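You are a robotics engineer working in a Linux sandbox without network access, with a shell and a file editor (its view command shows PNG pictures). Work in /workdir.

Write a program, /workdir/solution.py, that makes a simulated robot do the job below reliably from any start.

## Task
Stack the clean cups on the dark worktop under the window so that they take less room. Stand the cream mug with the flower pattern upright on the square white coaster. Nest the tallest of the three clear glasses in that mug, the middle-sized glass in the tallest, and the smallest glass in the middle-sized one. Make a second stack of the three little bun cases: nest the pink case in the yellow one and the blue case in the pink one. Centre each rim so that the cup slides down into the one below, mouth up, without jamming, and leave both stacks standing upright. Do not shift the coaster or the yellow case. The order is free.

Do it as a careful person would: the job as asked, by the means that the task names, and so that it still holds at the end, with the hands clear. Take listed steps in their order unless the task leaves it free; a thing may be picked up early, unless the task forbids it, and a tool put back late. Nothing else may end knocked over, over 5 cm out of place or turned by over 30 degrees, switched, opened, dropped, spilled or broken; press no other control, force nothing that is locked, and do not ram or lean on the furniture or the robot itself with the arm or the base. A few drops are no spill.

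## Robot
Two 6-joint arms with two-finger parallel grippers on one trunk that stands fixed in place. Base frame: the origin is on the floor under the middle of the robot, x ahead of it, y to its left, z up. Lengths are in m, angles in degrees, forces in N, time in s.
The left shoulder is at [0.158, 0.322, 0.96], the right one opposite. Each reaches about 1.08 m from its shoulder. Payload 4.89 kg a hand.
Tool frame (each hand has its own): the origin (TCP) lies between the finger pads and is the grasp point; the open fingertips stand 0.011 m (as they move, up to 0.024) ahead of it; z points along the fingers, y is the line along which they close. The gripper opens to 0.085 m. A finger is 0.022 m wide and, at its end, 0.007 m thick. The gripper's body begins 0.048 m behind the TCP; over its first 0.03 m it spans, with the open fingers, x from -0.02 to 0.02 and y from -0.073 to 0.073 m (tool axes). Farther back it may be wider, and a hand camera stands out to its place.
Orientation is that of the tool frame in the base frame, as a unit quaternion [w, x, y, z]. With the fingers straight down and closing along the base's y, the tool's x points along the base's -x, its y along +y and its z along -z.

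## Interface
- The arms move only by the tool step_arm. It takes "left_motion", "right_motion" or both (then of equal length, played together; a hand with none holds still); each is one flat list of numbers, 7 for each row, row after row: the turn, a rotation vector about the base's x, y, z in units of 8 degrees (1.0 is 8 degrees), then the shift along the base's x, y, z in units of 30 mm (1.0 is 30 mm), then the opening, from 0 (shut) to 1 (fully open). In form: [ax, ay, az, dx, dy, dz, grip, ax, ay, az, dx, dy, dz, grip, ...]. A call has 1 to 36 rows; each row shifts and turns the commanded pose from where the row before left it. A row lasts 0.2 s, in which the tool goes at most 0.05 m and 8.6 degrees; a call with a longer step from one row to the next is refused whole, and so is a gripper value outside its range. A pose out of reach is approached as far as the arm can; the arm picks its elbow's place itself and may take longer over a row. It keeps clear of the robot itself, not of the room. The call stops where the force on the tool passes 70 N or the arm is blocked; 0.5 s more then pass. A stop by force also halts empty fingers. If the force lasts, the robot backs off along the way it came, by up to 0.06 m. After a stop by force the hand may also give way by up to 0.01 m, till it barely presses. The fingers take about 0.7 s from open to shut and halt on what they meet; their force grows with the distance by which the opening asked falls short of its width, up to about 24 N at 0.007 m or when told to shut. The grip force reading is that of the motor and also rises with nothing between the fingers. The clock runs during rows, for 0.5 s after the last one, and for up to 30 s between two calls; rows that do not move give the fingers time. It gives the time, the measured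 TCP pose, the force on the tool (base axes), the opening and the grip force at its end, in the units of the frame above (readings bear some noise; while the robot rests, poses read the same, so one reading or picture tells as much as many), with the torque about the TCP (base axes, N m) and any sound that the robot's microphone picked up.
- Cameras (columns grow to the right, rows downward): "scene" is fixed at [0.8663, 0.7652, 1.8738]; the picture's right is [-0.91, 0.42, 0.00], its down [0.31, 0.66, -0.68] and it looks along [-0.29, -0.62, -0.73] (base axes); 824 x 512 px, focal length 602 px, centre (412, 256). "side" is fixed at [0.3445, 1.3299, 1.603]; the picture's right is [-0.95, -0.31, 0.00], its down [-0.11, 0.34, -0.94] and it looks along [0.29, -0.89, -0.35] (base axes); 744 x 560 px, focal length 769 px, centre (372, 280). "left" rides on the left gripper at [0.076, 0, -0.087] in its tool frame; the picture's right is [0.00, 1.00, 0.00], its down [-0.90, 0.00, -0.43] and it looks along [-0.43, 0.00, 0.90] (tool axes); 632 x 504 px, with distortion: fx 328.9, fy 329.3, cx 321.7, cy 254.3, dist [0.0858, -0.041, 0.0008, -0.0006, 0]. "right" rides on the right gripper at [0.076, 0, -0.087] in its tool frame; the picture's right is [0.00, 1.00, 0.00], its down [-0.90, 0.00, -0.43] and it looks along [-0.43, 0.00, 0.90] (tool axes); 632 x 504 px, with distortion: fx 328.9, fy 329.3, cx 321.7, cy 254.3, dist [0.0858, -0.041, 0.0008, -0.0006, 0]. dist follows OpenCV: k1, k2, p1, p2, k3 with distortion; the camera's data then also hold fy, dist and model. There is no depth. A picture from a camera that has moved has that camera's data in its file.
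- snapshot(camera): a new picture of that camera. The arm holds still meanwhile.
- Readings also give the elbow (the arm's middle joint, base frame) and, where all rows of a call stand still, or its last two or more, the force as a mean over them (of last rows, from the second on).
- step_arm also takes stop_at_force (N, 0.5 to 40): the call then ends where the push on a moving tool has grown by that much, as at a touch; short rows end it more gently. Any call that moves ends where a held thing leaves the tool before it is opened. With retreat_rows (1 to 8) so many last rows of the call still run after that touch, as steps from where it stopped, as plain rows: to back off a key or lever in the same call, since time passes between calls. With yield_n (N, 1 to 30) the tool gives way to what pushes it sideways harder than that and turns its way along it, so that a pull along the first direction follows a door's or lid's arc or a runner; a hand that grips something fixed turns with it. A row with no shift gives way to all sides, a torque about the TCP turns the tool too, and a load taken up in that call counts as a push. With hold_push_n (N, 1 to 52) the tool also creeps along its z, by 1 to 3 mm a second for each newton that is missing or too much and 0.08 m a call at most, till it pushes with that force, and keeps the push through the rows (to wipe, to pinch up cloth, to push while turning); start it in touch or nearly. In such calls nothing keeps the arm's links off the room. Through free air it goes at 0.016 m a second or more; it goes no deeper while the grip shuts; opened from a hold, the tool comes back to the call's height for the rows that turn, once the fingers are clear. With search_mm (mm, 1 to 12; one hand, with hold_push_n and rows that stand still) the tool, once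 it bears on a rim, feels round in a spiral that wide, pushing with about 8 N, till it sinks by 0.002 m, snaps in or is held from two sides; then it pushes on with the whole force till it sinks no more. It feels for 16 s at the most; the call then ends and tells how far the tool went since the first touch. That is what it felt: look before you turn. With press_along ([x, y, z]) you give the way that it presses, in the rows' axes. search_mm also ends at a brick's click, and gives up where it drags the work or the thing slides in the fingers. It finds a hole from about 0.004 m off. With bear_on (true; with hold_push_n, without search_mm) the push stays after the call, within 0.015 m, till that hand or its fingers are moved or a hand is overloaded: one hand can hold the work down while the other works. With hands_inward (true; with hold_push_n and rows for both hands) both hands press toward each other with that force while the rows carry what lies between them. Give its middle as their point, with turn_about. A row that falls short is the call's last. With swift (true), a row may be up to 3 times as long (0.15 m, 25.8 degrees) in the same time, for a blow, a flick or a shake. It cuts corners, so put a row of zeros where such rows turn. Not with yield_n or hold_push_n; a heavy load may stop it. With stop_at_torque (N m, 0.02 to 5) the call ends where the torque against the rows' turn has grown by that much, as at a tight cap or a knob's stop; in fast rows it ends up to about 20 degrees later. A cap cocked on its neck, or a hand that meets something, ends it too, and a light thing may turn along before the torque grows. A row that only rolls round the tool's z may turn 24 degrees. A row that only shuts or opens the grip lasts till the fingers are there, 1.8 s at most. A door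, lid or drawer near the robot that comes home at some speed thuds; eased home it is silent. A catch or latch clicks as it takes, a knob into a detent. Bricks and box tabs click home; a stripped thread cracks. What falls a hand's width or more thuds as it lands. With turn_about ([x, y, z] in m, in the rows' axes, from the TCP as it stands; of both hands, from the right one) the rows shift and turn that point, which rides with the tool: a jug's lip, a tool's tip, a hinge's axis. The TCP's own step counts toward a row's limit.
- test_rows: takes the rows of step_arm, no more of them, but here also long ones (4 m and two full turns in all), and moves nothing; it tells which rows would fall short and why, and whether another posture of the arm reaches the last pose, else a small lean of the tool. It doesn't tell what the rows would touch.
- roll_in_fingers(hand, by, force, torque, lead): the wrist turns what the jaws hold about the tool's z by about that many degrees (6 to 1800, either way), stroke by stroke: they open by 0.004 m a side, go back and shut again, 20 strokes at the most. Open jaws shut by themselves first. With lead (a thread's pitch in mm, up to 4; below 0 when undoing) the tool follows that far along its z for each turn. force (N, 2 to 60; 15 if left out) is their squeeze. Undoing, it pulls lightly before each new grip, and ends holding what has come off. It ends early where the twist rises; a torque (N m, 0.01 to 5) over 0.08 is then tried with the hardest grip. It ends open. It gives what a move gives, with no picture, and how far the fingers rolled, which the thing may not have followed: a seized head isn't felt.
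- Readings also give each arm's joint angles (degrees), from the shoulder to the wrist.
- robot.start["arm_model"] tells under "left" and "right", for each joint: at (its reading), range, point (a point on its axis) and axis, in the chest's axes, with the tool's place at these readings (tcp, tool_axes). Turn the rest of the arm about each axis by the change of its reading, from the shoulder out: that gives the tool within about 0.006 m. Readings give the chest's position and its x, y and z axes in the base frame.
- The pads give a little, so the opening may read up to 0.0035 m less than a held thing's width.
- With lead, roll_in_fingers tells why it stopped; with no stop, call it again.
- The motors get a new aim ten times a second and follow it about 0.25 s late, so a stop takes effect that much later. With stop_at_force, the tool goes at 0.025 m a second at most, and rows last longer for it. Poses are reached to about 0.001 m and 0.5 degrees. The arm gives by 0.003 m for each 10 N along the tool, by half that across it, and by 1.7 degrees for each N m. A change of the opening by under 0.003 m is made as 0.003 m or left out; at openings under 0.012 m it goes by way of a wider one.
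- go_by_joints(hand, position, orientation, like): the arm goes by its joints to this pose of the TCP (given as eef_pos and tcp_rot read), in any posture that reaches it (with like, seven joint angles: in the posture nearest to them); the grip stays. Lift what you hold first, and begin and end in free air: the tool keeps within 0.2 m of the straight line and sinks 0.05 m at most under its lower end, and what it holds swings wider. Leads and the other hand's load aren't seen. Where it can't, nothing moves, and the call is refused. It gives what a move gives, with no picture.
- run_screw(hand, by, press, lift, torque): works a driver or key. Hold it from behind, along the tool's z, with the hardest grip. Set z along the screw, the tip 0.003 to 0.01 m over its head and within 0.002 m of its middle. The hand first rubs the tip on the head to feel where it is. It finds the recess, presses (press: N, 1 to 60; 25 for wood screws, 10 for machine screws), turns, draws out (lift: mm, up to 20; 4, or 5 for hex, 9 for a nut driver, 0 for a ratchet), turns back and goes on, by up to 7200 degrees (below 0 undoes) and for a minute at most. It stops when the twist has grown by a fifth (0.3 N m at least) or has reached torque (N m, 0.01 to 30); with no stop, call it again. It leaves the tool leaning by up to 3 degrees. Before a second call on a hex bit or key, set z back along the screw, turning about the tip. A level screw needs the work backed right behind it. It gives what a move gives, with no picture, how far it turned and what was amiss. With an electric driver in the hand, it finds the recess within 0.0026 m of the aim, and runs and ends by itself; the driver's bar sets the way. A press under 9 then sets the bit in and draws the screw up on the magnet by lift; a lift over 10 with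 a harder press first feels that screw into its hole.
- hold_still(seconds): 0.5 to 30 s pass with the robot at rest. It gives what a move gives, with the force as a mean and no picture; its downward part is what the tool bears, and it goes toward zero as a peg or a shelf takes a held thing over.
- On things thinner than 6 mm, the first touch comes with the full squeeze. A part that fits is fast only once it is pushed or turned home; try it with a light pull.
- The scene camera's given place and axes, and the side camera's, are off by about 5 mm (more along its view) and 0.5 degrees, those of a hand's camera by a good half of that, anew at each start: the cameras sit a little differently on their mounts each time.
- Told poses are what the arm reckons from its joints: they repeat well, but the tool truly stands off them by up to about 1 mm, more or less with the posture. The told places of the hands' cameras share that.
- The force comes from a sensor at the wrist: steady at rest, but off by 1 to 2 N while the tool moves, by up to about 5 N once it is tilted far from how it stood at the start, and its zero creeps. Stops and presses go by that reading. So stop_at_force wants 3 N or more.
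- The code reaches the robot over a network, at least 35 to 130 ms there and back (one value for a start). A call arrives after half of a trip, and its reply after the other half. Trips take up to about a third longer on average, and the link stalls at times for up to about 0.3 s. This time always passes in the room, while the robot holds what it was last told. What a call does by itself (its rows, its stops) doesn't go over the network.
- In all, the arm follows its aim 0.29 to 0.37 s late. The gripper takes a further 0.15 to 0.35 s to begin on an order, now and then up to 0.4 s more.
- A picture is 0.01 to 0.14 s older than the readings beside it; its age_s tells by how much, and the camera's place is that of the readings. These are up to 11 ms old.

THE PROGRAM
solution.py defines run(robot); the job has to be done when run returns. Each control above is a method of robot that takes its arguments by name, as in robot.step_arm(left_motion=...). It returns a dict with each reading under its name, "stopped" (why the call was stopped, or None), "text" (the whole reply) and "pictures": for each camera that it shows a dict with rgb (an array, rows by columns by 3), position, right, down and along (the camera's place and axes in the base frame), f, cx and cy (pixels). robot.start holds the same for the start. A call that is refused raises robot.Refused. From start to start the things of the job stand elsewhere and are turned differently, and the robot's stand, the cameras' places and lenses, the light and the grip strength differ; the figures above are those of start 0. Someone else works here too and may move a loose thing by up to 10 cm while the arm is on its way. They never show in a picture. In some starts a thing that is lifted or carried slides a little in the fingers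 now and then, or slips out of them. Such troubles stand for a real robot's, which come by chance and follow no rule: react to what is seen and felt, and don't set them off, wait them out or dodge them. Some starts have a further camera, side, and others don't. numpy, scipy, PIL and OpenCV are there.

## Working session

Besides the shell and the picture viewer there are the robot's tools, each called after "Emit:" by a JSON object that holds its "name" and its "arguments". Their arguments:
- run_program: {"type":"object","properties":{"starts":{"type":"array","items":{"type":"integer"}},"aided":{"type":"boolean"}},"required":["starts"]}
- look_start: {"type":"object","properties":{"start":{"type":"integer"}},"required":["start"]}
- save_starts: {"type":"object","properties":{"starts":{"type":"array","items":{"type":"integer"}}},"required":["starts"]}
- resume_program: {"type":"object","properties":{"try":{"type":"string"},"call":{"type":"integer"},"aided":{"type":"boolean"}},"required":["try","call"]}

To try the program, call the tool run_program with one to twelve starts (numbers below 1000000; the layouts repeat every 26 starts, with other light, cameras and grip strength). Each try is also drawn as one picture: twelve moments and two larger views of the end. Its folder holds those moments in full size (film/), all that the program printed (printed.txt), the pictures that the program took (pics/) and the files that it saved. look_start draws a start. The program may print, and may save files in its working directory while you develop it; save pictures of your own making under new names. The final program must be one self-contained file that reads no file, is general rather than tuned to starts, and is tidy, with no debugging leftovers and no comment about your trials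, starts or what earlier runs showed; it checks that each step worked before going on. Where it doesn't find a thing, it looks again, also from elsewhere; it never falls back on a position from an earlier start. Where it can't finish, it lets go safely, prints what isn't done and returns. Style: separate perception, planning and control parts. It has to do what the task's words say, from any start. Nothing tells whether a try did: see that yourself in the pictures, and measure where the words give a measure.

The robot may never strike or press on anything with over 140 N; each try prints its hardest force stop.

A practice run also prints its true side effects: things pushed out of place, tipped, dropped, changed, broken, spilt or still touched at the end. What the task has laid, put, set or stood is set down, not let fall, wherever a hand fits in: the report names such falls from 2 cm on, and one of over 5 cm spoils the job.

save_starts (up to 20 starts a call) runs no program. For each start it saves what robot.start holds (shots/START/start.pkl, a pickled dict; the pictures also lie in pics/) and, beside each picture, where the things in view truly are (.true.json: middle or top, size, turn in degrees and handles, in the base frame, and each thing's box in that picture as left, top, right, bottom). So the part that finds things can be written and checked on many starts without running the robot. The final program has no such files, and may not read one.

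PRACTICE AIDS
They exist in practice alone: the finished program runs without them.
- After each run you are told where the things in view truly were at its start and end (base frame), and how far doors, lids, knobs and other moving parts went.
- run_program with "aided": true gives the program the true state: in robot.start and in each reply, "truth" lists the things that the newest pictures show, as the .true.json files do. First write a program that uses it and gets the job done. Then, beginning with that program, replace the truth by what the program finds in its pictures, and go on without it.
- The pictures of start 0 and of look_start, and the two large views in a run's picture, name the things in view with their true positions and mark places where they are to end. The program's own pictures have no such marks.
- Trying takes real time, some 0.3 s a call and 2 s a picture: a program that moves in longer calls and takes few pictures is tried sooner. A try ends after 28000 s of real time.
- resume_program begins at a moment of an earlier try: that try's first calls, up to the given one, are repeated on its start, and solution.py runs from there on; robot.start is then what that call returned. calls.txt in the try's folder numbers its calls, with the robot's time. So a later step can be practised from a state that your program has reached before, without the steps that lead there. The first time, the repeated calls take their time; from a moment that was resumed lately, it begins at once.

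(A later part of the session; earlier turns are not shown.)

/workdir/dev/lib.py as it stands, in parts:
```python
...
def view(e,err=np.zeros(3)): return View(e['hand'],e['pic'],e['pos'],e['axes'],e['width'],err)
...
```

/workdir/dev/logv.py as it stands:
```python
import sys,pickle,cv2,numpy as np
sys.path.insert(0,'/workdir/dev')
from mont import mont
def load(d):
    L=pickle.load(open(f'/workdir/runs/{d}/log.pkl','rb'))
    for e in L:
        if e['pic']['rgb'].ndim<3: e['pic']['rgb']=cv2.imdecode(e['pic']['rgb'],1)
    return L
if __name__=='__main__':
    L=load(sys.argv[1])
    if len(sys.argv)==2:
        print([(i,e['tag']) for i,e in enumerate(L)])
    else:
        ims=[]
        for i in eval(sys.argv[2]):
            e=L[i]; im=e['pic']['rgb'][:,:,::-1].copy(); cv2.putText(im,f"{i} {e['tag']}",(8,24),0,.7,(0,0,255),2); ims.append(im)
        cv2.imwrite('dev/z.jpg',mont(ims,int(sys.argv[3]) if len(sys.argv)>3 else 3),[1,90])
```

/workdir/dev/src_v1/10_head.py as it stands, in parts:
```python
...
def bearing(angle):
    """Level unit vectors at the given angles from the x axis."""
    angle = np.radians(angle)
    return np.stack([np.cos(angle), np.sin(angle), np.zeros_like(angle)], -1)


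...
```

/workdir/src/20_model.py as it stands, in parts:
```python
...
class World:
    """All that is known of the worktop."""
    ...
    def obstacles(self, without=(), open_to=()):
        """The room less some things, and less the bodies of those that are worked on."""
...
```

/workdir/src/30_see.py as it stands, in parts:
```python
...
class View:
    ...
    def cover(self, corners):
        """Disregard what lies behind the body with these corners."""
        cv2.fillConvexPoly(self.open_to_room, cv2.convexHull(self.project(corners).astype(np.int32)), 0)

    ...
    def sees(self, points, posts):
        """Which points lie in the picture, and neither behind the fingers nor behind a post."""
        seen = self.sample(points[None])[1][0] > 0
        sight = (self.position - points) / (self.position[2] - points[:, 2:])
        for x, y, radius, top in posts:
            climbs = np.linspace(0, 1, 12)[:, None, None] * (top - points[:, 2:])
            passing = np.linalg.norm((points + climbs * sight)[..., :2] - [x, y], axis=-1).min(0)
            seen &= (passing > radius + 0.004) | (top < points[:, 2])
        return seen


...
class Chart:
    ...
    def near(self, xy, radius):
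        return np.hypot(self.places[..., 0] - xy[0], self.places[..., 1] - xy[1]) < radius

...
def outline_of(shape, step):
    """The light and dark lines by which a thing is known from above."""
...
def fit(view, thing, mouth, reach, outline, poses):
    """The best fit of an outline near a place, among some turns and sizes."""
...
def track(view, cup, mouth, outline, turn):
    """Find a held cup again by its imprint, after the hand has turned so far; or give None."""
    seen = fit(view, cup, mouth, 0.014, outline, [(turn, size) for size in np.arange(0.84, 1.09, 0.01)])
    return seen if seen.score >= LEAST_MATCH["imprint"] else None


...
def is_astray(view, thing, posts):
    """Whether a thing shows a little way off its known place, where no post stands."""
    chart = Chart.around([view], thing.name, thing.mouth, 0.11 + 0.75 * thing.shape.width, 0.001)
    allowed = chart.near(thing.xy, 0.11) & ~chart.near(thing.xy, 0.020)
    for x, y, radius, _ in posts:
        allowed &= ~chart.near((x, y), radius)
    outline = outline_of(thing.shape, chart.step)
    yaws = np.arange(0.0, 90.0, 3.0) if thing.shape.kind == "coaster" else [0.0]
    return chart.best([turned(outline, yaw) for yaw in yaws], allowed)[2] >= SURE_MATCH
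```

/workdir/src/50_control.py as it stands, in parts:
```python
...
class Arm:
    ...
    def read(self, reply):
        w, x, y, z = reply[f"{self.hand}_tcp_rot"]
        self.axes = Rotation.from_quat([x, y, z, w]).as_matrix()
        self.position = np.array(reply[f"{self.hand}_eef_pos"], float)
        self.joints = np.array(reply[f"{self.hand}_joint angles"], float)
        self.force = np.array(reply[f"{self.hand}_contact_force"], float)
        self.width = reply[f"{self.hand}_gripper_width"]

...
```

View /workdir/dev/z.jpg

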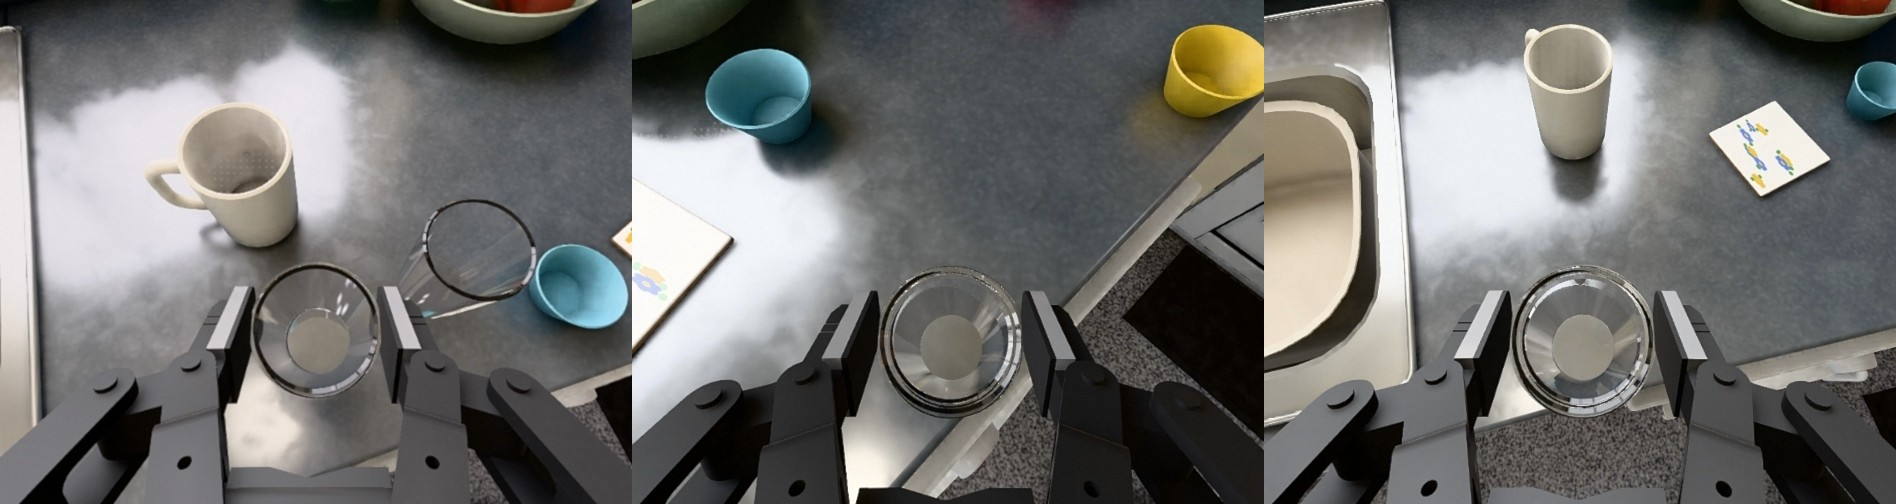

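```bash
cd /workdir && python - <<'E'
def rep(a,b):
    global s
    assert a in s,a
    s=s.replace(a,b)
p='src/30_see.py'; s=open(p).read()
rep("""    seen = fit(view, cup, mouth, 0.014, outline, [(turn, size) for size in np.arange(0.84, 1.09, 0.01)])
""","""    still = fit(view, cup, mouth, 0.0015, outline, [(turn, 1.0)])
    moved = fit(view, cup, mouth, 0.014, outline, [(turn, size) for size in np.arange(0.84, 1.015, 0.01)])
    seen = moved if moved.score > still.score + 0.09 else still
""")
rep("""    for x, y, radius, _ in posts:
        allowed &= ~chart.near((x, y), radius)
    outline = outline_of(thing.shape, chart.step)
""","""    for x, y, radius, top in posts:
        nearness = (view.position[2] - thing.level) / max(view.position[2] - top, 0.05)
        seeming = view.position[:2] + nearness * ([x, y] - view.position[:2])
        allowed &= ~chart.near((x, y), radius) & ~chart.near(seeming, 0.5 * radius)
    outline = outline_of(thing.shape, chart.step)
""")
open(p,'w').write(s)
E
cat > dev/t8.py <<'E'
exec(open('dev/lib.py').read())
import glob,os
A={}
for d in sorted(glob.glob('runs/00[89]*')+glob.glob('runs/01*')):
    for e in pickle.load(open(d+'/log.pkl','rb')):
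        if 'above' in e and e['tag'].startswith('carry'): A.setdefault(e['tag'],[]).append(1e3*e['above'][0])
for k,v in A.items(): print(k,np.round(np.sort(v),1))
L=load('009_start2'); e=L[13]; v=view(e,e['err']); W=World(); W.bowl=e['bowl']
for n,(xy,l,y) in e['belief'].items(): W[n].xy=xy; W[n].yaw=y
cup=W['small glass']; m=e['found'][0][3]['mouth']; v.cover(m+.58*cup.shape.width*bearing(np.arange(0.,360,15)))
th=W['middle glass']; posts=W.obstacles(without=[th,cup]).posts
print(is_astray(v,th,posts))
E
python dev/t8.py
```

```text
carry:small glass [-0.9 -0.9 -0.8 -0.7 -0.7 -0.7 -0.6 -0.3  0.   0.   0.   0.1  0.1  0.2  0.3  0.4  0.5  0.6  1.3  1.4  1.5  1.8]
carry:middle glass [-1.5 -1.4 -1.2 -0.9 -0.7 -0.7 -0.6 -0.6 -0.4 -0.3 -0.2 -0.1  0.1  0.2  0.4  0.6  0.7  0.9  1.   2.8  4.1 66.2]
carry:tall glass [-2.4 -1.7 -1.3 -1.1 -1.1 -1.1 -1.  -0.9 -0.9 -0.8 -0.5 -0.4 -0.3 -0.2 -0.1  0.1  0.1  0.2  0.6  0.7  1.1  1.8]
carry:pink case [-2.6 -2.6 -2.3 -2.3 -1.8 -1.7 -1.7 -1.6 -1.6 -1.6 -1.3 -1.  -1.  -0.9 -0.8 -0.7 -0.7 -0.6 -0.5 -0.   0.2  0.3]
carry:blue case [-4.  -3.7 -3.6 -3.6 -3.4 -3.2 -3.2 -2.9 -2.9 -2.9 -2.8 -2.8 -2.7 -2.7 -2.2 -2.2 -2.  -1.1 -0.9 -0.9 -0.8  0.2]
carry:mug [-1.  -0.8 -0.4 -0.1 -0.1 -0.   0.   0.1  0.1  0.2  0.2  0.2  0.2  0.2  0.2  0.3  0.3  0.3  0.4  0.4  0.5  0.6]
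True
```

```bash
cd /workdir && ls -la . src dev && wc -l src/*.py && cat src/10_head.py src/20_model.py
```

```text
.:
total 104
drwxr-xr-x  8 agent agent  4096 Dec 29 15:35 .
drwxr-xr-x 22 root  root   4096 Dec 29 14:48 ..
drwxr-xr-x  3 agent agent  4096 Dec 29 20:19 dev
drwxr-xr-x  2 agent agent  4096 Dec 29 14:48 pics
drwxr-xr-x 45 agent agent  4096 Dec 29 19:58 runs
drwxr-xr-x 28 agent agent  4096 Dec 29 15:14 shots
-rw-r--r--  1 agent agent 70256 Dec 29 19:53 solution.py
drwxr-xr-x  2 agent agent  4096 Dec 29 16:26 src
drwxr-xr-x  3 agent agent  4096 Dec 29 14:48 start0

dev:
total 5056
drwxr-xr-x 3 agent agent   4096 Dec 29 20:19 .
drwxr-xr-x 8 agent agent   4096 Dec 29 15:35 ..
-rw-r--r-- 1 agent agent   6445 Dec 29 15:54 aided1.py
-rw-r--r-- 1 agent agent   3953 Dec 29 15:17 base0.py
-rw-r--r-- 1 agent agent    172 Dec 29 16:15 build.sh
-rw-r--r-- 1 agent agent   2217 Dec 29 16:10 cal.py
-rw-r--r-- 1 agent agent   1416 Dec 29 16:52 cov.py
-rw-r--r-- 1 agent agent   2757 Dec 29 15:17 exp1.py
-rw-r--r-- 1 agent agent   4185 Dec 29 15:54 exp2.py
-rw-r--r-- 1 agent agent   3072 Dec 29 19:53 hooks.py
-rw-r--r-- 1 agent agent   1406 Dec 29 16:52 lib.py
-rw-r--r-- 1 agent agent    441 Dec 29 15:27 logm.py
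-rw-r--r-- 1 agent agent    687 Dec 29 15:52 logv.py
-rw-r--r-- 1 agent agent 805752 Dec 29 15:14 m0.jpg
-rw-r--r-- 1 agent agent 833961 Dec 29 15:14 m1.jpg
-rw-r--r-- 1 agent agent 899883 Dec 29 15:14 m2.jpg
-rw-r--r-- 1 agent agent 930352 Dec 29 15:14 m3.jpg
-rw-r--r-- 1 agent agent    527 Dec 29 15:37 mkaided.py
-rw-r--r-- 1 agent agent    706 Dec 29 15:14 mont.py
-rw-r--r-- 1 agent agent    828 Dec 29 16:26 q.py
-rw-r--r-- 1 agent agent    584 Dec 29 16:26 q2.py
-rw-r--r-- 1 agent agent    949 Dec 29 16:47 q3.py
-rw-r--r-- 1 agent agent   1427 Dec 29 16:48 q4.py
-rw-r--r-- 1 agent agent    635 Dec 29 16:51 q5.py
-rw-r--r-- 1 agent agent    728 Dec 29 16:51 q6.py
-rw-r--r-- 1 agent agent   1035 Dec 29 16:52 q7.py
-rw-r--r-- 1 agent agent   1569 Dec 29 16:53 q8.py
-rw-r--r-- 1 agent agent    675 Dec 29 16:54 q9.py
drwxr-xr-x 2 agent agent   4096 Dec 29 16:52 src_v1
-rw-r--r-- 1 agent agent    627 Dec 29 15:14 survey.py
-rw-r--r-- 1 agent agent   1535 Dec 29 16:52 sv.py
-rw-r--r-- 1 agent agent    362 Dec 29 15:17 t1.py
-rw-r--r-- 1 agent agent   1829 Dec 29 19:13 t2.py
-rw-r--r-- 1 agent agent   1647 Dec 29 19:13 t3.py
-rw-r--r-- 1 agent agent    261 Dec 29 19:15 t4.py
-rw-r--r-- 1 agent agent   1836 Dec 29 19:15 t5.py
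-rw-r--r-- 1 agent agent   1446 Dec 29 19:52 t6.py
-rw-r--r-- 1 agent agent   1814 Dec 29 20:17 t7.py
-rw-r--r-- 1 agent agent    679 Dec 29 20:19 t8.py
-rw-r--r-- 1 agent agent   1910 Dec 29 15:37 tplan.py
-rw-r--r-- 1 agent agent   2272 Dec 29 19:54 tplan2.py
-rw-r--r-- 1 agent agent   1055 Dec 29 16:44 tr.py
-rw-r--r-- 1 agent agent   1724 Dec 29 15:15 truth.py
-rw-r--r-- 1 agent agent    835 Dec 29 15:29 v0.py
-rw-r--r-- 1 agent agent 167307 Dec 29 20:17 z.jpg
-rw-r--r-- 1 agent agent 213197 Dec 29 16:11 z.png
-rw-r--r-- 1 agent agent 410393 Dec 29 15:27 z1.jpg
-rw-r--r-- 1 agent agent 322176 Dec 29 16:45 za.jpg
-rw-r--r-- 1 agent agent 403361 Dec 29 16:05 zb.jpg

src:
total 92
drwxr-xr-x 2 agent agent  4096 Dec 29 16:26 .
drwxr-xr-x 8 agent agent  4096 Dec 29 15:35 ..
-rw-r--r-- 1 agent agent  1165 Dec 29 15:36 10_head.py
-rw-r--r-- 1 agent agent  7569 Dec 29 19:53 20_model.py
-rw-r--r-- 1 agent agent 17169 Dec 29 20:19 30_see.py
-rw-r--r-- 1 agent agent 20544 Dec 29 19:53 40_plan.py
-rw-r--r-- 1 agent agent  4335 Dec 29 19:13 50_control.py
-rw-r--r-- 1 agent agent 16739 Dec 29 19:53 60_job.py
   39 src/10_head.py
  185 src/20_model.py
  345 src/30_see.py
  410 src/40_plan.py
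   94 src/50_control.py
  383 src/60_job.py
 1456 total
"""Nest the glasses in the mug on the coaster, and the bun cases in one another.

The hands work tilted forward with the camera on top, so that the camera looks
straight down into the cup between the fingers.  The glass stack is built from
the inside out, which keeps the last slide of each glass short, and is then
stood on the coaster as a whole.

Parts: the model of things and room, perception, planning, control, the job.
Lengths are in metres and angles in degrees, all in the robot's base frame.
"""
from dataclasses import dataclass

import cv2
import numpy as np
from scipy import ndimage, optimize
from scipy.spatial.transform import Rotation, Slerp

UP = np.array([0.0, 0.0, 1.0])


def unit(vectors):
    return vectors / np.linalg.norm(vectors, axis=-1, keepdims=True)


def bearing(angle):
    """Level unit vectors at the given angles from the x axis."""
    angle = np.radians(angle)
    return np.stack([np.cos(angle), np.sin(angle), np.zeros_like(angle)], -1)


def at_height(xy, z):
    return np.array([xy[0], xy[1], z], float)


def gap(a, b):
    """Level distance between two points."""
    return float(np.hypot(a[0] - b[0], a[1] - b[1]))


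# ======================================================================
# Model: the things and the room
# ======================================================================

WORKTOP = 0.910


@dataclass(frozen=True)
class Shape:
    kind: str
    height: float
    width: float        # across the rim, as the fingers meet it
    seat: float = 0.0   # from its foot up to the foot of what stands in or on it
    rim: float = 0.0    # radius of the circle that its rim draws in a picture
    depths: tuple = ()  # how far below the rim the fingers may reach, best first

    def seated_level(self, support):
        """The height of its rim in or on the support, or else on the worktop."""
        return self.height + (WORKTOP if support is None else support.foot + support.shape.seat)


BUN_CASE = Shape("case", 0.031, 0.0680, 0.013, 0.0335, (0.010,))
SHAPES = {  # the easiest to tell from the others come first
    "yellow case": BUN_CASE,
    "pink case": BUN_CASE,
    "blue case": BUN_CASE,
    "coaster": Shape("coaster", 0.005, 0.0950, 0.005),
    "mug": Shape("mug", 0.098, 0.0796, 0.006, 0.0398, (0.020, 0.010)),
    "tall glass": Shape("glass", 0.100, 0.0676, 0.009, 0.0318, (0.014,)),
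    "middle glass": Shape("glass", 0.080, 0.0556, 0.009, 0.0257, (0.007,)),
    "small glass": Shape("glass", 0.070, 0.0497, 0.009, 0.0227, (0.014,)),
}
HANDLE_SPOKES = (0.050, 0.068)  # where the mug's handle is, from the mug's axis
HANDLE_RADIUS = 0.011
HANDLE_SPAN = (0.022, 0.086)    # its lowest and highest point over the mug's foot

# The kitchen, measured from the middle of the fruit bowl.
FRUIT_BOWL = Shape("bowl", 0.065, 0.230, rim=0.115)
FREE_WORKTOP = ((-0.425, -0.48), (0.14, 0.53))
KITCHEN_POSTS = (  # x, y, radius, top
    (0.000, 0.000, 0.118, 0.978),   # fruit bowl
    (0.000, 0.000, 0.100, 1.020),   # fruit
    (0.097, 0.166, 0.080, 0.980),   # small bowl
    (0.095, -0.243, 0.095, 1.100),  # toaster
    (0.060, -0.354, 0.095, 1.100),
)
KITCHEN_BOXES = (  # lowest and highest corner
    ((-0.43, -0.75, 0.000), (0.20, 1.50, WORKTOP)),  # worktop
    ((-0.34, -0.70, WORKTOP), (0.00, -0.49, 1.150)),  # bread bin
    ((-0.39, -0.70, 1.303), (0.09, -0.35, 1.600)),   # microwave
    ((-0.37, -0.70, 1.275), (0.00, -0.36, 1.310)),   # its brackets
    ((-0.35, -0.40, 1.330), (-0.22, -0.31, 1.560)),  # its dial and handle
)
UNSEEN_WORKTOP = ((0.55, -1.0, 0.0), (1.5, 1.5, 1.03))  # kept out of until the bowl is found


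class Thing:
    """A thing of the job and where it is believed to be."""

    def __init__(self, name):
        self.name = name
        self.shape = SHAPES[name]
        self.xy = None
        self.yaw = 0.0       # of the mug's handle or the coaster's edges
        self.support = None  # what it stands in or on, if not the bare worktop
        self.load = None     # what stands in or on it

    @property
    def level(self):
        return self.shape.seated_level(self.support)

    @property
    def foot(self):
        return self.level - self.shape.height

    @property
    def mouth(self):
        """The middle of its rim."""
        return at_height(self.xy, self.level)

    @property
    def stack(self):
        """Itself and all that it carries."""
        return [self] + (self.load.stack if self.load else [])

    @property
    def root(self):
        """The member of its stack that stands on the worktop."""
        return self.support.root if self.support else self

    @property
    def face(self):
        """The member of its stack whose rim stands for the stack, seen from above."""
        covered = self.load is not None and self.shape.kind in ("case", "coaster")
        return self.load.face if covered else self

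    def put(self, xy, support=None):
        if self.support is not None:
            self.support.load = None
        self.support = support
        if support is not None:
            support.load = self
        for thing in self.stack:
            thing.xy = None if xy is None else np.array(xy[:2], float)

    def overlaps(self, other):
        """Whether it stands so near that it may hide the other from above."""
        return self.xy is not None and gap(self.xy, other.xy) < 0.62 * (self.shape.width + other.shape.width)

    def posts(self):
        """Upright cylinders (x, y, radius, top) that enclose it, the body first."""
        radius = self.shape.width * (0.65 if self.shape.kind == "coaster" else 0.5)
        posts = [(*self.xy, radius, self.level)]
        if self.shape.kind == "mug":
            posts += [(*(self.xy + spoke * bearing(self.yaw)[:2]), HANDLE_RADIUS,
                       self.foot + HANDLE_SPAN[1]) for spoke in HANDLE_SPOKES]
        return posts


class World:
    """All that is known of the worktop."""

    def __init__(self):
        self.things = {name: Thing(name) for name in SHAPES}
        self.bowl = None

    def __getitem__(self, name):
        return self.things[name]

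    @property
    def standing(self):
        """The things that stand on the bare worktop."""
        return [thing for thing in self.things.values() if thing.support is None]

    def fixed_posts(self):
        return [(x + self.bowl[0], y + self.bowl[1], radius, top) for x, y, radius, top in KITCHEN_POSTS]

    def obstacles(self, without=(), open_to=()):
        """The room less some things, and less the bodies of those that are worked on."""
        if self.bowl is None:
            return Obstacles(np.zeros((0, 4)), np.array([UNSEEN_WORKTOP]))
        posts = self.fixed_posts()
        for thing in self.things.values():
            if thing.xy is not None and thing not in without:
                posts += thing.posts()[1 if thing in open_to else 0:]
        return Obstacles(np.array(posts), np.array(KITCHEN_BOXES) + at_height(self.bowl, 0))

    def room_for(self, thing, spots):
        """The level distance that would be left round a thing at each of these spots."""
        reach = max(gap((x, y), thing.xy) + radius for x, y, radius, _ in thing.posts())
        posts = self.obstacles(without=thing.stack).posts
        return (np.linalg.norm(spots[:, None] - posts[:, :2], axis=-1) - posts[:, 2]).min(1) - reach

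    def is_perched(self, cup):
        """Whether the cup may stand askew, with part of its foot on the coaster."""
        coaster = self["coaster"]
        if coaster.xy is None or cup.shape.kind == "mug":
            return False
        offset = bearing(coaster.yaw + np.array([0.0, 90.0]))[:, :2] @ (cup.xy - coaster.xy)
        return np.linalg.norm(np.maximum(np.abs(offset) - coaster.shape.width / 2, 0)) < 0.65 * cup.shape.width

    def on_worktop(self, xy, margin):
        low, high = np.array(FREE_WORKTOP) + self.bowl
        return np.all((xy >= low + margin) & (xy <= high - margin), axis=-1)


@dataclass
class Obstacles:
    posts: np.ndarray
    boxes: np.ndarray

    def clearance(self, balls):
        """The least distance from sets of balls (..., n, [x, y, z, radius])."""
        balls = balls.astype(np.float32)
        x, y, z, radius = np.moveaxis(balls, -1, 0)
        least = np.full(x.shape, np.inf, np.float32)
        for px, py, size, top in self.posts.tolist():
            aside = np.maximum(np.sqrt((x - px) ** 2 + (y - py) ** 2) - size, 0)
            least = np.minimum(least, aside ** 2 + np.maximum(z - top, 0) ** 2)
        for low, high in self.boxes.tolist():
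            least = np.minimum(least, sum((v - np.clip(v, a, b)) ** 2
                                          for v, a, b in zip((x, y, z), low, high)))
        return (np.sqrt(least) - radius).min(-1)
```

```bash
cd /workdir && cat src/30_see.py
```

```text
# ======================================================================
# Perception: outlines in pictures that are redrawn as seen from above
# ======================================================================

SURVEY_AREA = ((0.52, -0.68), (1.38, 0.52))
CASE_HUES = {"yellow case": 48.0, "pink case": 346.0, "blue case": 194.0}
FAINT = 0.02         # contrast below this hardly counts as an edge
LEAST_MATCH = {"bowl": 0.17, "coaster": 0.18, "mug": 0.27, "glass": 0.30, "case": 0.22, "imprint": 0.22}
HINT_MATCH = 0.17    # in a survey, worth a closer look
SURE_MATCH = 0.36
IN_MUG_MATCH = 0.62  # the empty mug's inner edge looks a little like a glass
PAD_FACE = ((0.0444, 0.0496), (-0.0250, 0.0095))  # y and z span of a finger's upper face


class View:
    """A hand camera's picture, with the tool's pose and opening at the time."""

    def __init__(self, hand, picture, tool_position, tool_axes, opening, mount_error):
        self.hand = hand
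        self.rgb = picture["rgb"].astype(np.float32)
        self.axes = np.array([picture["right"], picture["down"], picture["along"]]).T
        self.told_position = np.array(picture["position"])
        self.focal = np.array([picture["f"], picture.get("fy", picture["f"])])
        self.centre = np.array([picture["cx"], picture["cy"]])
        self.distortion = picture.get("dist", np.zeros(5))
        self.tool_position, self.tool_axes, self.opening = tool_position, tool_axes, opening
        self.correct(mount_error)

    def correct(self, mount_error):
        """Allow for the camera sitting so far off its told place, in tool axes."""
        self.position = self.told_position + self.tool_axes @ mount_error
        self.open_to_room = np.ones(self.rgb.shape[:2], np.uint8)
        for part in finger_parts(self.opening):
            self.cover(self.from_tool(part))

    def cover(self, corners):
        """Disregard what lies behind the body with these corners."""
        cv2.fillConvexPoly(self.open_to_room, cv2.convexHull(self.project(corners).astype(np.int32)), 0)

    def from_tool(self, points):
        return self.tool_position + points @ self.tool_axes.T

    def project(self, points):
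        local = (points - self.position) @ self.axes
        x, y = (np.clip(local[..., i] / np.maximum(local[..., 2], 1e-3), -1.3, 1.3) for i in (0, 1))
        k1, k2, p1, p2, k3 = self.distortion
        r2 = x * x + y * y
        gain = 1 + r2 * (k1 + r2 * (k2 + r2 * k3))
        bent = np.stack([x * gain + 2 * p1 * x * y + p2 * (r2 + 2 * x * x),
                         y * gain + 2 * p2 * x * y + p1 * (r2 + 2 * y * y)], -1)
        return (bent * self.focal + self.centre).astype(np.float32)

    def sample(self, points):
        """The colours at a grid of points, and which of them are in sight."""
        pixels = self.project(points)
        return (cv2.remap(self.rgb, pixels, None, cv2.INTER_LINEAR, borderMode=cv2.BORDER_REPLICATE),
                cv2.remap(self.open_to_room, pixels, None, cv2.INTER_NEAREST))

    def sees(self, points, posts):
        """Which points lie in the picture, and neither behind the fingers nor behind a post."""
        seen = self.sample(points[None])[1][0] > 0
        sight = (self.position - points) / (self.position[2] - points[:, 2:])
        for x, y, radius, top in posts:
            climbs = np.linspace(0, 1, 12)[:, None, None] * (top - points[:, 2:])
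            passing = np.linalg.norm((points + climbs * sight)[..., :2] - [x, y], axis=-1).min(0)
            seen &= (passing > radius + 0.004) | (top < points[:, 2])
        return seen


def finger_parts(opening):
    """Corners, in tool axes, of the pads and links that hide the room from the camera."""
    tip, side = fingertip(opening), opening / 2
    pad = [(x, side + y, tip - back) for x in (-0.012, 0.012)
           for y, back in ((-0.001, -0.001), (0.009, -0.001), (-0.001, 0.04), (0.018, 0.04))]
    link = [(x, y, z) for x in (-0.014, 0.020)
            for y, z in ((side - 0.002, tip - 0.04), (side + 0.022, tip - 0.034), (0.075, -0.06), (0.02, -0.06))]
    return [np.array(part) * [1, sign, 1] for part in (pad, link) for sign in (-1, 1)]


def find_mount_error(views):
    """Where a camera really sits, from the lit upper faces of its open fingers."""
    (inner, outer), (rear, tip) = PAD_FACE
    rims = [((y, z), (way, 0)) for z in np.linspace(rear, tip, 18)[1:-1] for y, way in ((inner, 1), (outer, -1))]
    rims += [((y, rear), (0, 1)) for y in np.linspace(inner, outer, 12)[1:-1]]
    edge = np.array([(PAD_HALF_WIDTH, sign * y, z) for (y, z), _ in rims for sign in (-1, 1)])
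    inward = np.array([(0.0, sign * y, z) for _, (y, z) in rims for sign in (-1, 1)])

    def contrast(errors, reach):
        total = 0.0
        for view in views:
            for sign in (1, -1):
                points = view.from_tool(edge + sign * reach * inward - errors[:, None])
                total = total + sign * view.sample(points)[0].mean((1, 2))
        return total

    error = np.zeros(3)
    for step, count in ((0.0008, 12), (0.0003, 4), (0.0001, 4)):
        offsets = step * np.arange(-count, count + 1)
        errors = error + np.stack(np.meshgrid(offsets, offsets, offsets), -1).reshape(-1, 3)
        error = errors[np.argmax(contrast(errors, max(step, 0.0004)))]
    return error


def tone_of(rgb, name):
    """Lightness or, for a bun case, how purely each colour is the case's own."""
    if name not in CASE_HUES:
        return np.log(rgb.mean(-1) + 25.0)
    angles = np.radians(CASE_HUES[name] - np.array([0, 120, 240], np.float32))
    purity = rgb @ np.cos(angles) - 1.2 * np.abs(rgb @ np.sin(angles))
    return np.maximum(purity, 0) / (rgb.max(-1) + 25.0)


def marks_of(rgb, tone, name, step):
    """Near 1 on the colour of a bun case, or on the coaster's blue and yellow specks."""
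    if name in CASE_HUES:
        return tone / 0.2
    if name == "coaster":
        blueness = (rgb[..., 2] - rgb[..., 0]) / (rgb.max(-1) + 25.0)
        return np.minimum(np.abs(band_pass(blueness, 0.002 / step)), 0.05) / 0.010
    return np.ones_like(tone)


def band_pass(image, size):
    return cv2.GaussianBlur(image, (0, 0), size) - cv2.GaussianBlur(image, (0, 0), 2.6 * size)


class Chart:
    """What some views show on one level, laid over each other on a grid of places.

    It holds a relief for each camera: near 1 on the side of an edge that has
    the stronger tone, and near -1 on the other side or on a dark line.
    """

    def __init__(self, views, name, low, high, level, step):
        self.step = step
        self.places = np.stack(np.meshgrid(np.arange(low[0], high[0], step),
                                           np.arange(low[1], high[1], step), indexing="ij"), -1)
        points = np.dstack([self.places, np.full(self.places.shape[:2], level)]).astype(np.float32)
        reliefs, marks, count = {}, 0.0, 1e-6
        for view in views:
            rgb, seen = view.sample(points)
            tone = tone_of(rgb, name)
            contrast = band_pass(tone, 1.0)
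            reliefs[view.hand] = reliefs.get(view.hand, 0.0) + seen * contrast / np.hypot(contrast, FAINT)
            marks = marks + seen * marks_of(rgb, tone, name, step)
            count = count + seen.astype(np.float32)
        self.reliefs = [relief / (count + (0.3 if len(views) > 1 else 0.0)) for relief in reliefs.values()]
        self.likeness = 1.0
        if name in CASE_HUES or name == "coaster":
            self.likeness = np.minimum(cv2.GaussianBlur(marks / count, (0, 0), 0.014 / step), 1.0)

    @classmethod
    def around(cls, views, name, centre, radius, step):
        return cls(views, name, centre - radius, centre + radius, centre[2], step)

    def near(self, xy, radius):
        return np.hypot(self.places[..., 0] - xy[0], self.places[..., 1] - xy[1]) < radius

    def match(self, outline):
        """For each place, how well the reliefs fit an outline (x, y, weight) centred there."""
        half = int(np.abs(outline[:, :2]).max() / self.step) + 2
        size = 2 * half + 1
        cells = outline[:, :2] / self.step + half
        corner = np.floor(cells).astype(int)
        kernel = np.zeros(size * size)
        for offset in np.ndindex(2, 2):
            share = np.prod(1 - np.abs(cells - corner - offset), -1)
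            kernel += np.bincount((corner + offset) @ [size, 1], share * outline[:, 2], size * size)
        kernel = (kernel / np.abs(kernel).sum()).reshape(size, size).astype(np.float32)
        scores = [cv2.filter2D(relief, -1, kernel, borderType=cv2.BORDER_CONSTANT) for relief in self.reliefs]
        if len(scores) > 1:  # two cameras may disagree by a few millimetres
            slack = cv2.getStructuringElement(cv2.MORPH_ELLIPSE, (5, 5))
            scores = [cv2.GaussianBlur(cv2.dilate(score, slack), (0, 0), 0.7) for score in scores]
        return self.likeness * sum(scores)

    def best(self, outlines, allowed):
        """Which of some outlines fits best, where among the allowed places, and how well."""
        tops = []
        for outline in outlines:
            scores = self.match(outline)
            cell = np.unravel_index(np.argmax(np.where(allowed, scores, -1)), scores.shape)
            tops.append((float(scores[cell]), self.places[cell] + self.step * summit(scores, cell)))
        index = int(np.argmax([score for score, _ in tops]))
        return index, tops[index][1], tops[index][0]


def summit(scores, cell):
    """Where, within half a cell, the parabolas through a cell and its neighbours peak."""
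    patch = np.pad(scores, 1, "edge")[cell[0]:cell[0] + 3, cell[1]:cell[1] + 3]
    before, here, after = np.stack([patch[:, 1], patch[1]], -1)
    return np.clip((after - before) / np.maximum(2 * (2 * here - before - after), 1e-6), -0.5, 0.5)


def circle(radius, weight):
    return radius * bearing(np.arange(0.0, 360.0, 1.0)) + weight * UP


def square(width, weight):
    normals = np.repeat(np.arange(0.0, 360.0, 90.0), 90)
    along = np.tile(np.linspace(-0.5, 0.5, 90), 4)[:, None]
    return width * (bearing(normals) / 2 + along * bearing(normals + 90)) + weight * UP


def turned(outline, yaw):
    return Rotation.from_euler("z", yaw, degrees=True).apply(outline)


def outline_of(shape, step):
    """The light and dark lines by which a thing is known from above."""
    side = 1.5 * step
    if shape.kind == "coaster":
        return np.vstack([square(shape.width - 2 * side, 1.0), square(shape.width + 2 * side, -1.0)])
    if shape.kind == "glass":
        lines = ((shape.rim, -1.0), (shape.rim - 2.2 * side, 0.4), (shape.rim + 2.2 * side, 0.4))
    else:
        lines = ((shape.rim - side, 1.0), (shape.rim + side, -1.0))
    return np.vstack([circle(*line) for line in lines])


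@dataclass
class Sighting:
    xy: np.ndarray
    score: float
    yaw: float = 0.0
    mouth: np.ndarray = None  # the middle of the rim, with its height judged by its size


def find_bowl(views):
    """The middle of the fruit bowl, the landmark of the kitchen, or None."""
    chart = Chart(views, "bowl", *SURVEY_AREA, WORKTOP + FRUIT_BOWL.height, 0.002)
    _, xy, score = chart.best([outline_of(FRUIT_BOWL, chart.step)], True)
    return xy if score >= LEAST_MATCH["bowl"] else None


def find_handle(views, mug, xy):
    """The direction in which the mug's handle points."""
    chart = Chart.around(views, mug.name, at_height(xy, mug.foot + 0.080), 0.090, 0.00125)
    bar = np.array([(spoke, sign * aside, weight) for spoke in np.linspace(0.046, 0.072, 22)
                    for aside, weight in ((0.004, 1.0), (0.008, -1.0)) for sign in (-1, 1)])
    yaws = np.arange(0.0, 360.0, 4.0)
    return yaws[chart.best([turned(bar, yaw) for yaw in yaws], chart.near(xy, 0.0015))[0]]


def search(views, world):
    """Find all that stands on the worktop; gives the sightings, by thing."""
    sightings = {}
    low, high = np.array(FREE_WORKTOP) + world.bowl + [[-0.05], [0.05]]
    for thing in world.standing:
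        face = thing.face
        flat = face.shape.kind == "coaster"
        chart = Chart(views, face.name, low, high, face.level, 0.00125)
        allowed = world.on_worktop(chart.places, 0.035 if flat else 0.008)
        for x, y, radius, _ in world.fixed_posts():
            allowed &= ~chart.near((x, y), radius)
        for other, sighting in sightings.items():
            if "coaster" not in (thing.name, other.name) and sighting.score >= LEAST_MATCH[other.shape.kind]:
                allowed &= ~chart.near(sighting.xy, 0.42 * (thing.shape.width + other.shape.width))
        yaws = np.arange(0.0, 90.0, 3.0) if flat else [0.0]
        index, xy, score = chart.best([turned(outline_of(face.shape, chart.step), yaw) for yaw in yaws], allowed)
        if score >= HINT_MATCH:
            yaw = find_handle(views, face, xy) if face.shape.kind == "mug" else yaws[index]
            sightings[thing] = Sighting(xy, score, yaw)
    return sightings


def fit(view, thing, mouth, reach, outline, poses):
    """The best fit of an outline near a place, among some turns and sizes."""
    chart = Chart.around([view], thing.name, mouth, reach + 0.75 * thing.shape.width, fine_step(thing))
    outlines = [turned(outline * [size, size, 1], yaw) for yaw, size in poses]
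    index, xy, score = chart.best(outlines, chart.near(mouth, reach))
    yaw, size = poses[index]
    return Sighting(xy, score, yaw, view.position + (at_height(xy, mouth[2]) - view.position) / size)


def fine_step(thing):
    return 0.0008 if thing.shape.kind == "coaster" else 0.0005


def locate(view, thing, mouth, reach=0.015):
    """Measure from close by a thing that should have its rim about here, or give None."""
    if thing.shape.kind == "coaster":
        poses = [(thing.yaw + turn, 1.0) for turn in np.arange(-4.5, 4.6, 1.5)]
    elif thing.shape.kind == "case":
        poses = [(0.0, size) for size in np.linspace(0.92, 1.08, 17)]
    else:
        poses = [(0.0, size) for size in np.linspace(0.98, 1.03, 6)]
    seen = fit(view, thing, mouth, reach, outline_of(thing.shape, fine_step(thing)), poses)
    return seen if seen.score >= LEAST_MATCH[thing.shape.kind] else None


def imprint(view, cup):
    """The lines along a cup's rim just as this view shows them, as an outline."""
    chart = Chart.around([view], cup.name, cup.mouth, 0.6 * cup.shape.width, fine_step(cup))
    band = chart.near(cup.xy, 0.57 * cup.shape.width) & ~chart.near(cup.xy, 0.3 * cup.shape.width)
    band &= np.abs(chart.reliefs[0]) > 0.5
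    return np.column_stack([chart.places[band] - cup.xy, chart.reliefs[0][band] ** 3])


def track(view, cup, mouth, outline, turn):
    """Find a held cup again by its imprint, after the hand has turned so far; or give None."""
    still = fit(view, cup, mouth, 0.0015, outline, [(turn, 1.0)])
    moved = fit(view, cup, mouth, 0.014, outline, [(turn, size) for size in np.arange(0.84, 1.015, 0.01)])
    seen = moved if moved.score > still.score + 0.09 else still
    return seen if seen.score >= LEAST_MATCH["imprint"] else None


def is_seated(view, cup, support, xy):
    """Whether the cup stands centred at this place, and at the right depth in its support."""
    mouth = at_height(xy, cup.shape.seated_level(support))
    seen = locate(view, cup, mouth, 0.012)
    least = IN_MUG_MATCH if support is not None and support.shape.kind == "mug" else SURE_MATCH
    return (seen is not None and seen.score >= least
            and gap(seen.xy, mouth) < 0.009 and abs(seen.mouth[2] - mouth[2]) < 0.010)


def is_lined(view, glass):
    """Whether another rim runs just inside this glass's own."""
    radii = np.arange(0.74, 0.89, 0.0155) * glass.shape.rim
    rgb, _ = view.sample(glass.mouth + radii[:, None, None] * bearing(np.arange(0.0, 360.0, 2.0)))
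    tone = cv2.blur(tone_of(rgb, glass.name), (5, 1))
    return np.median(np.abs(tone[2:] - tone[:-2]).max(0)) > 0.07


def is_missing(view, thing, posts):
    """Whether much of a thing's known place is in sight, and the thing is not there."""
    outline = turned(outline_of(thing.shape, 0.001), thing.yaw)
    in_sight = view.sees(thing.mouth + outline * [1, 1, 0], posts)
    if in_sight.mean() < 0.45:
        return False
    chart = Chart.around([view], thing.name, thing.mouth, 0.01 + 0.75 * thing.shape.width, 0.001)
    chart.likeness = 1.0
    return chart.best([outline[in_sight]], chart.near(thing.xy, 0.007))[2] < LEAST_MATCH[thing.shape.kind]


def is_astray(view, thing, posts):
    """Whether a thing shows a little way off its known place, where no post stands."""
    chart = Chart.around([view], thing.name, thing.mouth, 0.11 + 0.75 * thing.shape.width, 0.001)
    allowed = chart.near(thing.xy, 0.11) & ~chart.near(thing.xy, 0.020)
    for x, y, radius, top in posts:
        nearness = (view.position[2] - thing.level) / max(view.position[2] - top, 0.05)
        seeming = view.position[:2] + nearness * ([x, y] - view.position[:2])
        allowed &= ~chart.near((x, y), radius) & ~chart.near(seeming, 0.5 * radius)
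    outline = outline_of(thing.shape, chart.step)
    yaws = np.arange(0.0, 90.0, 3.0) if thing.shape.kind == "coaster" else [0.0]
    return chart.best([turned(outline, yaw) for yaw in yaws], allowed)[2] >= SURE_MATCH
```

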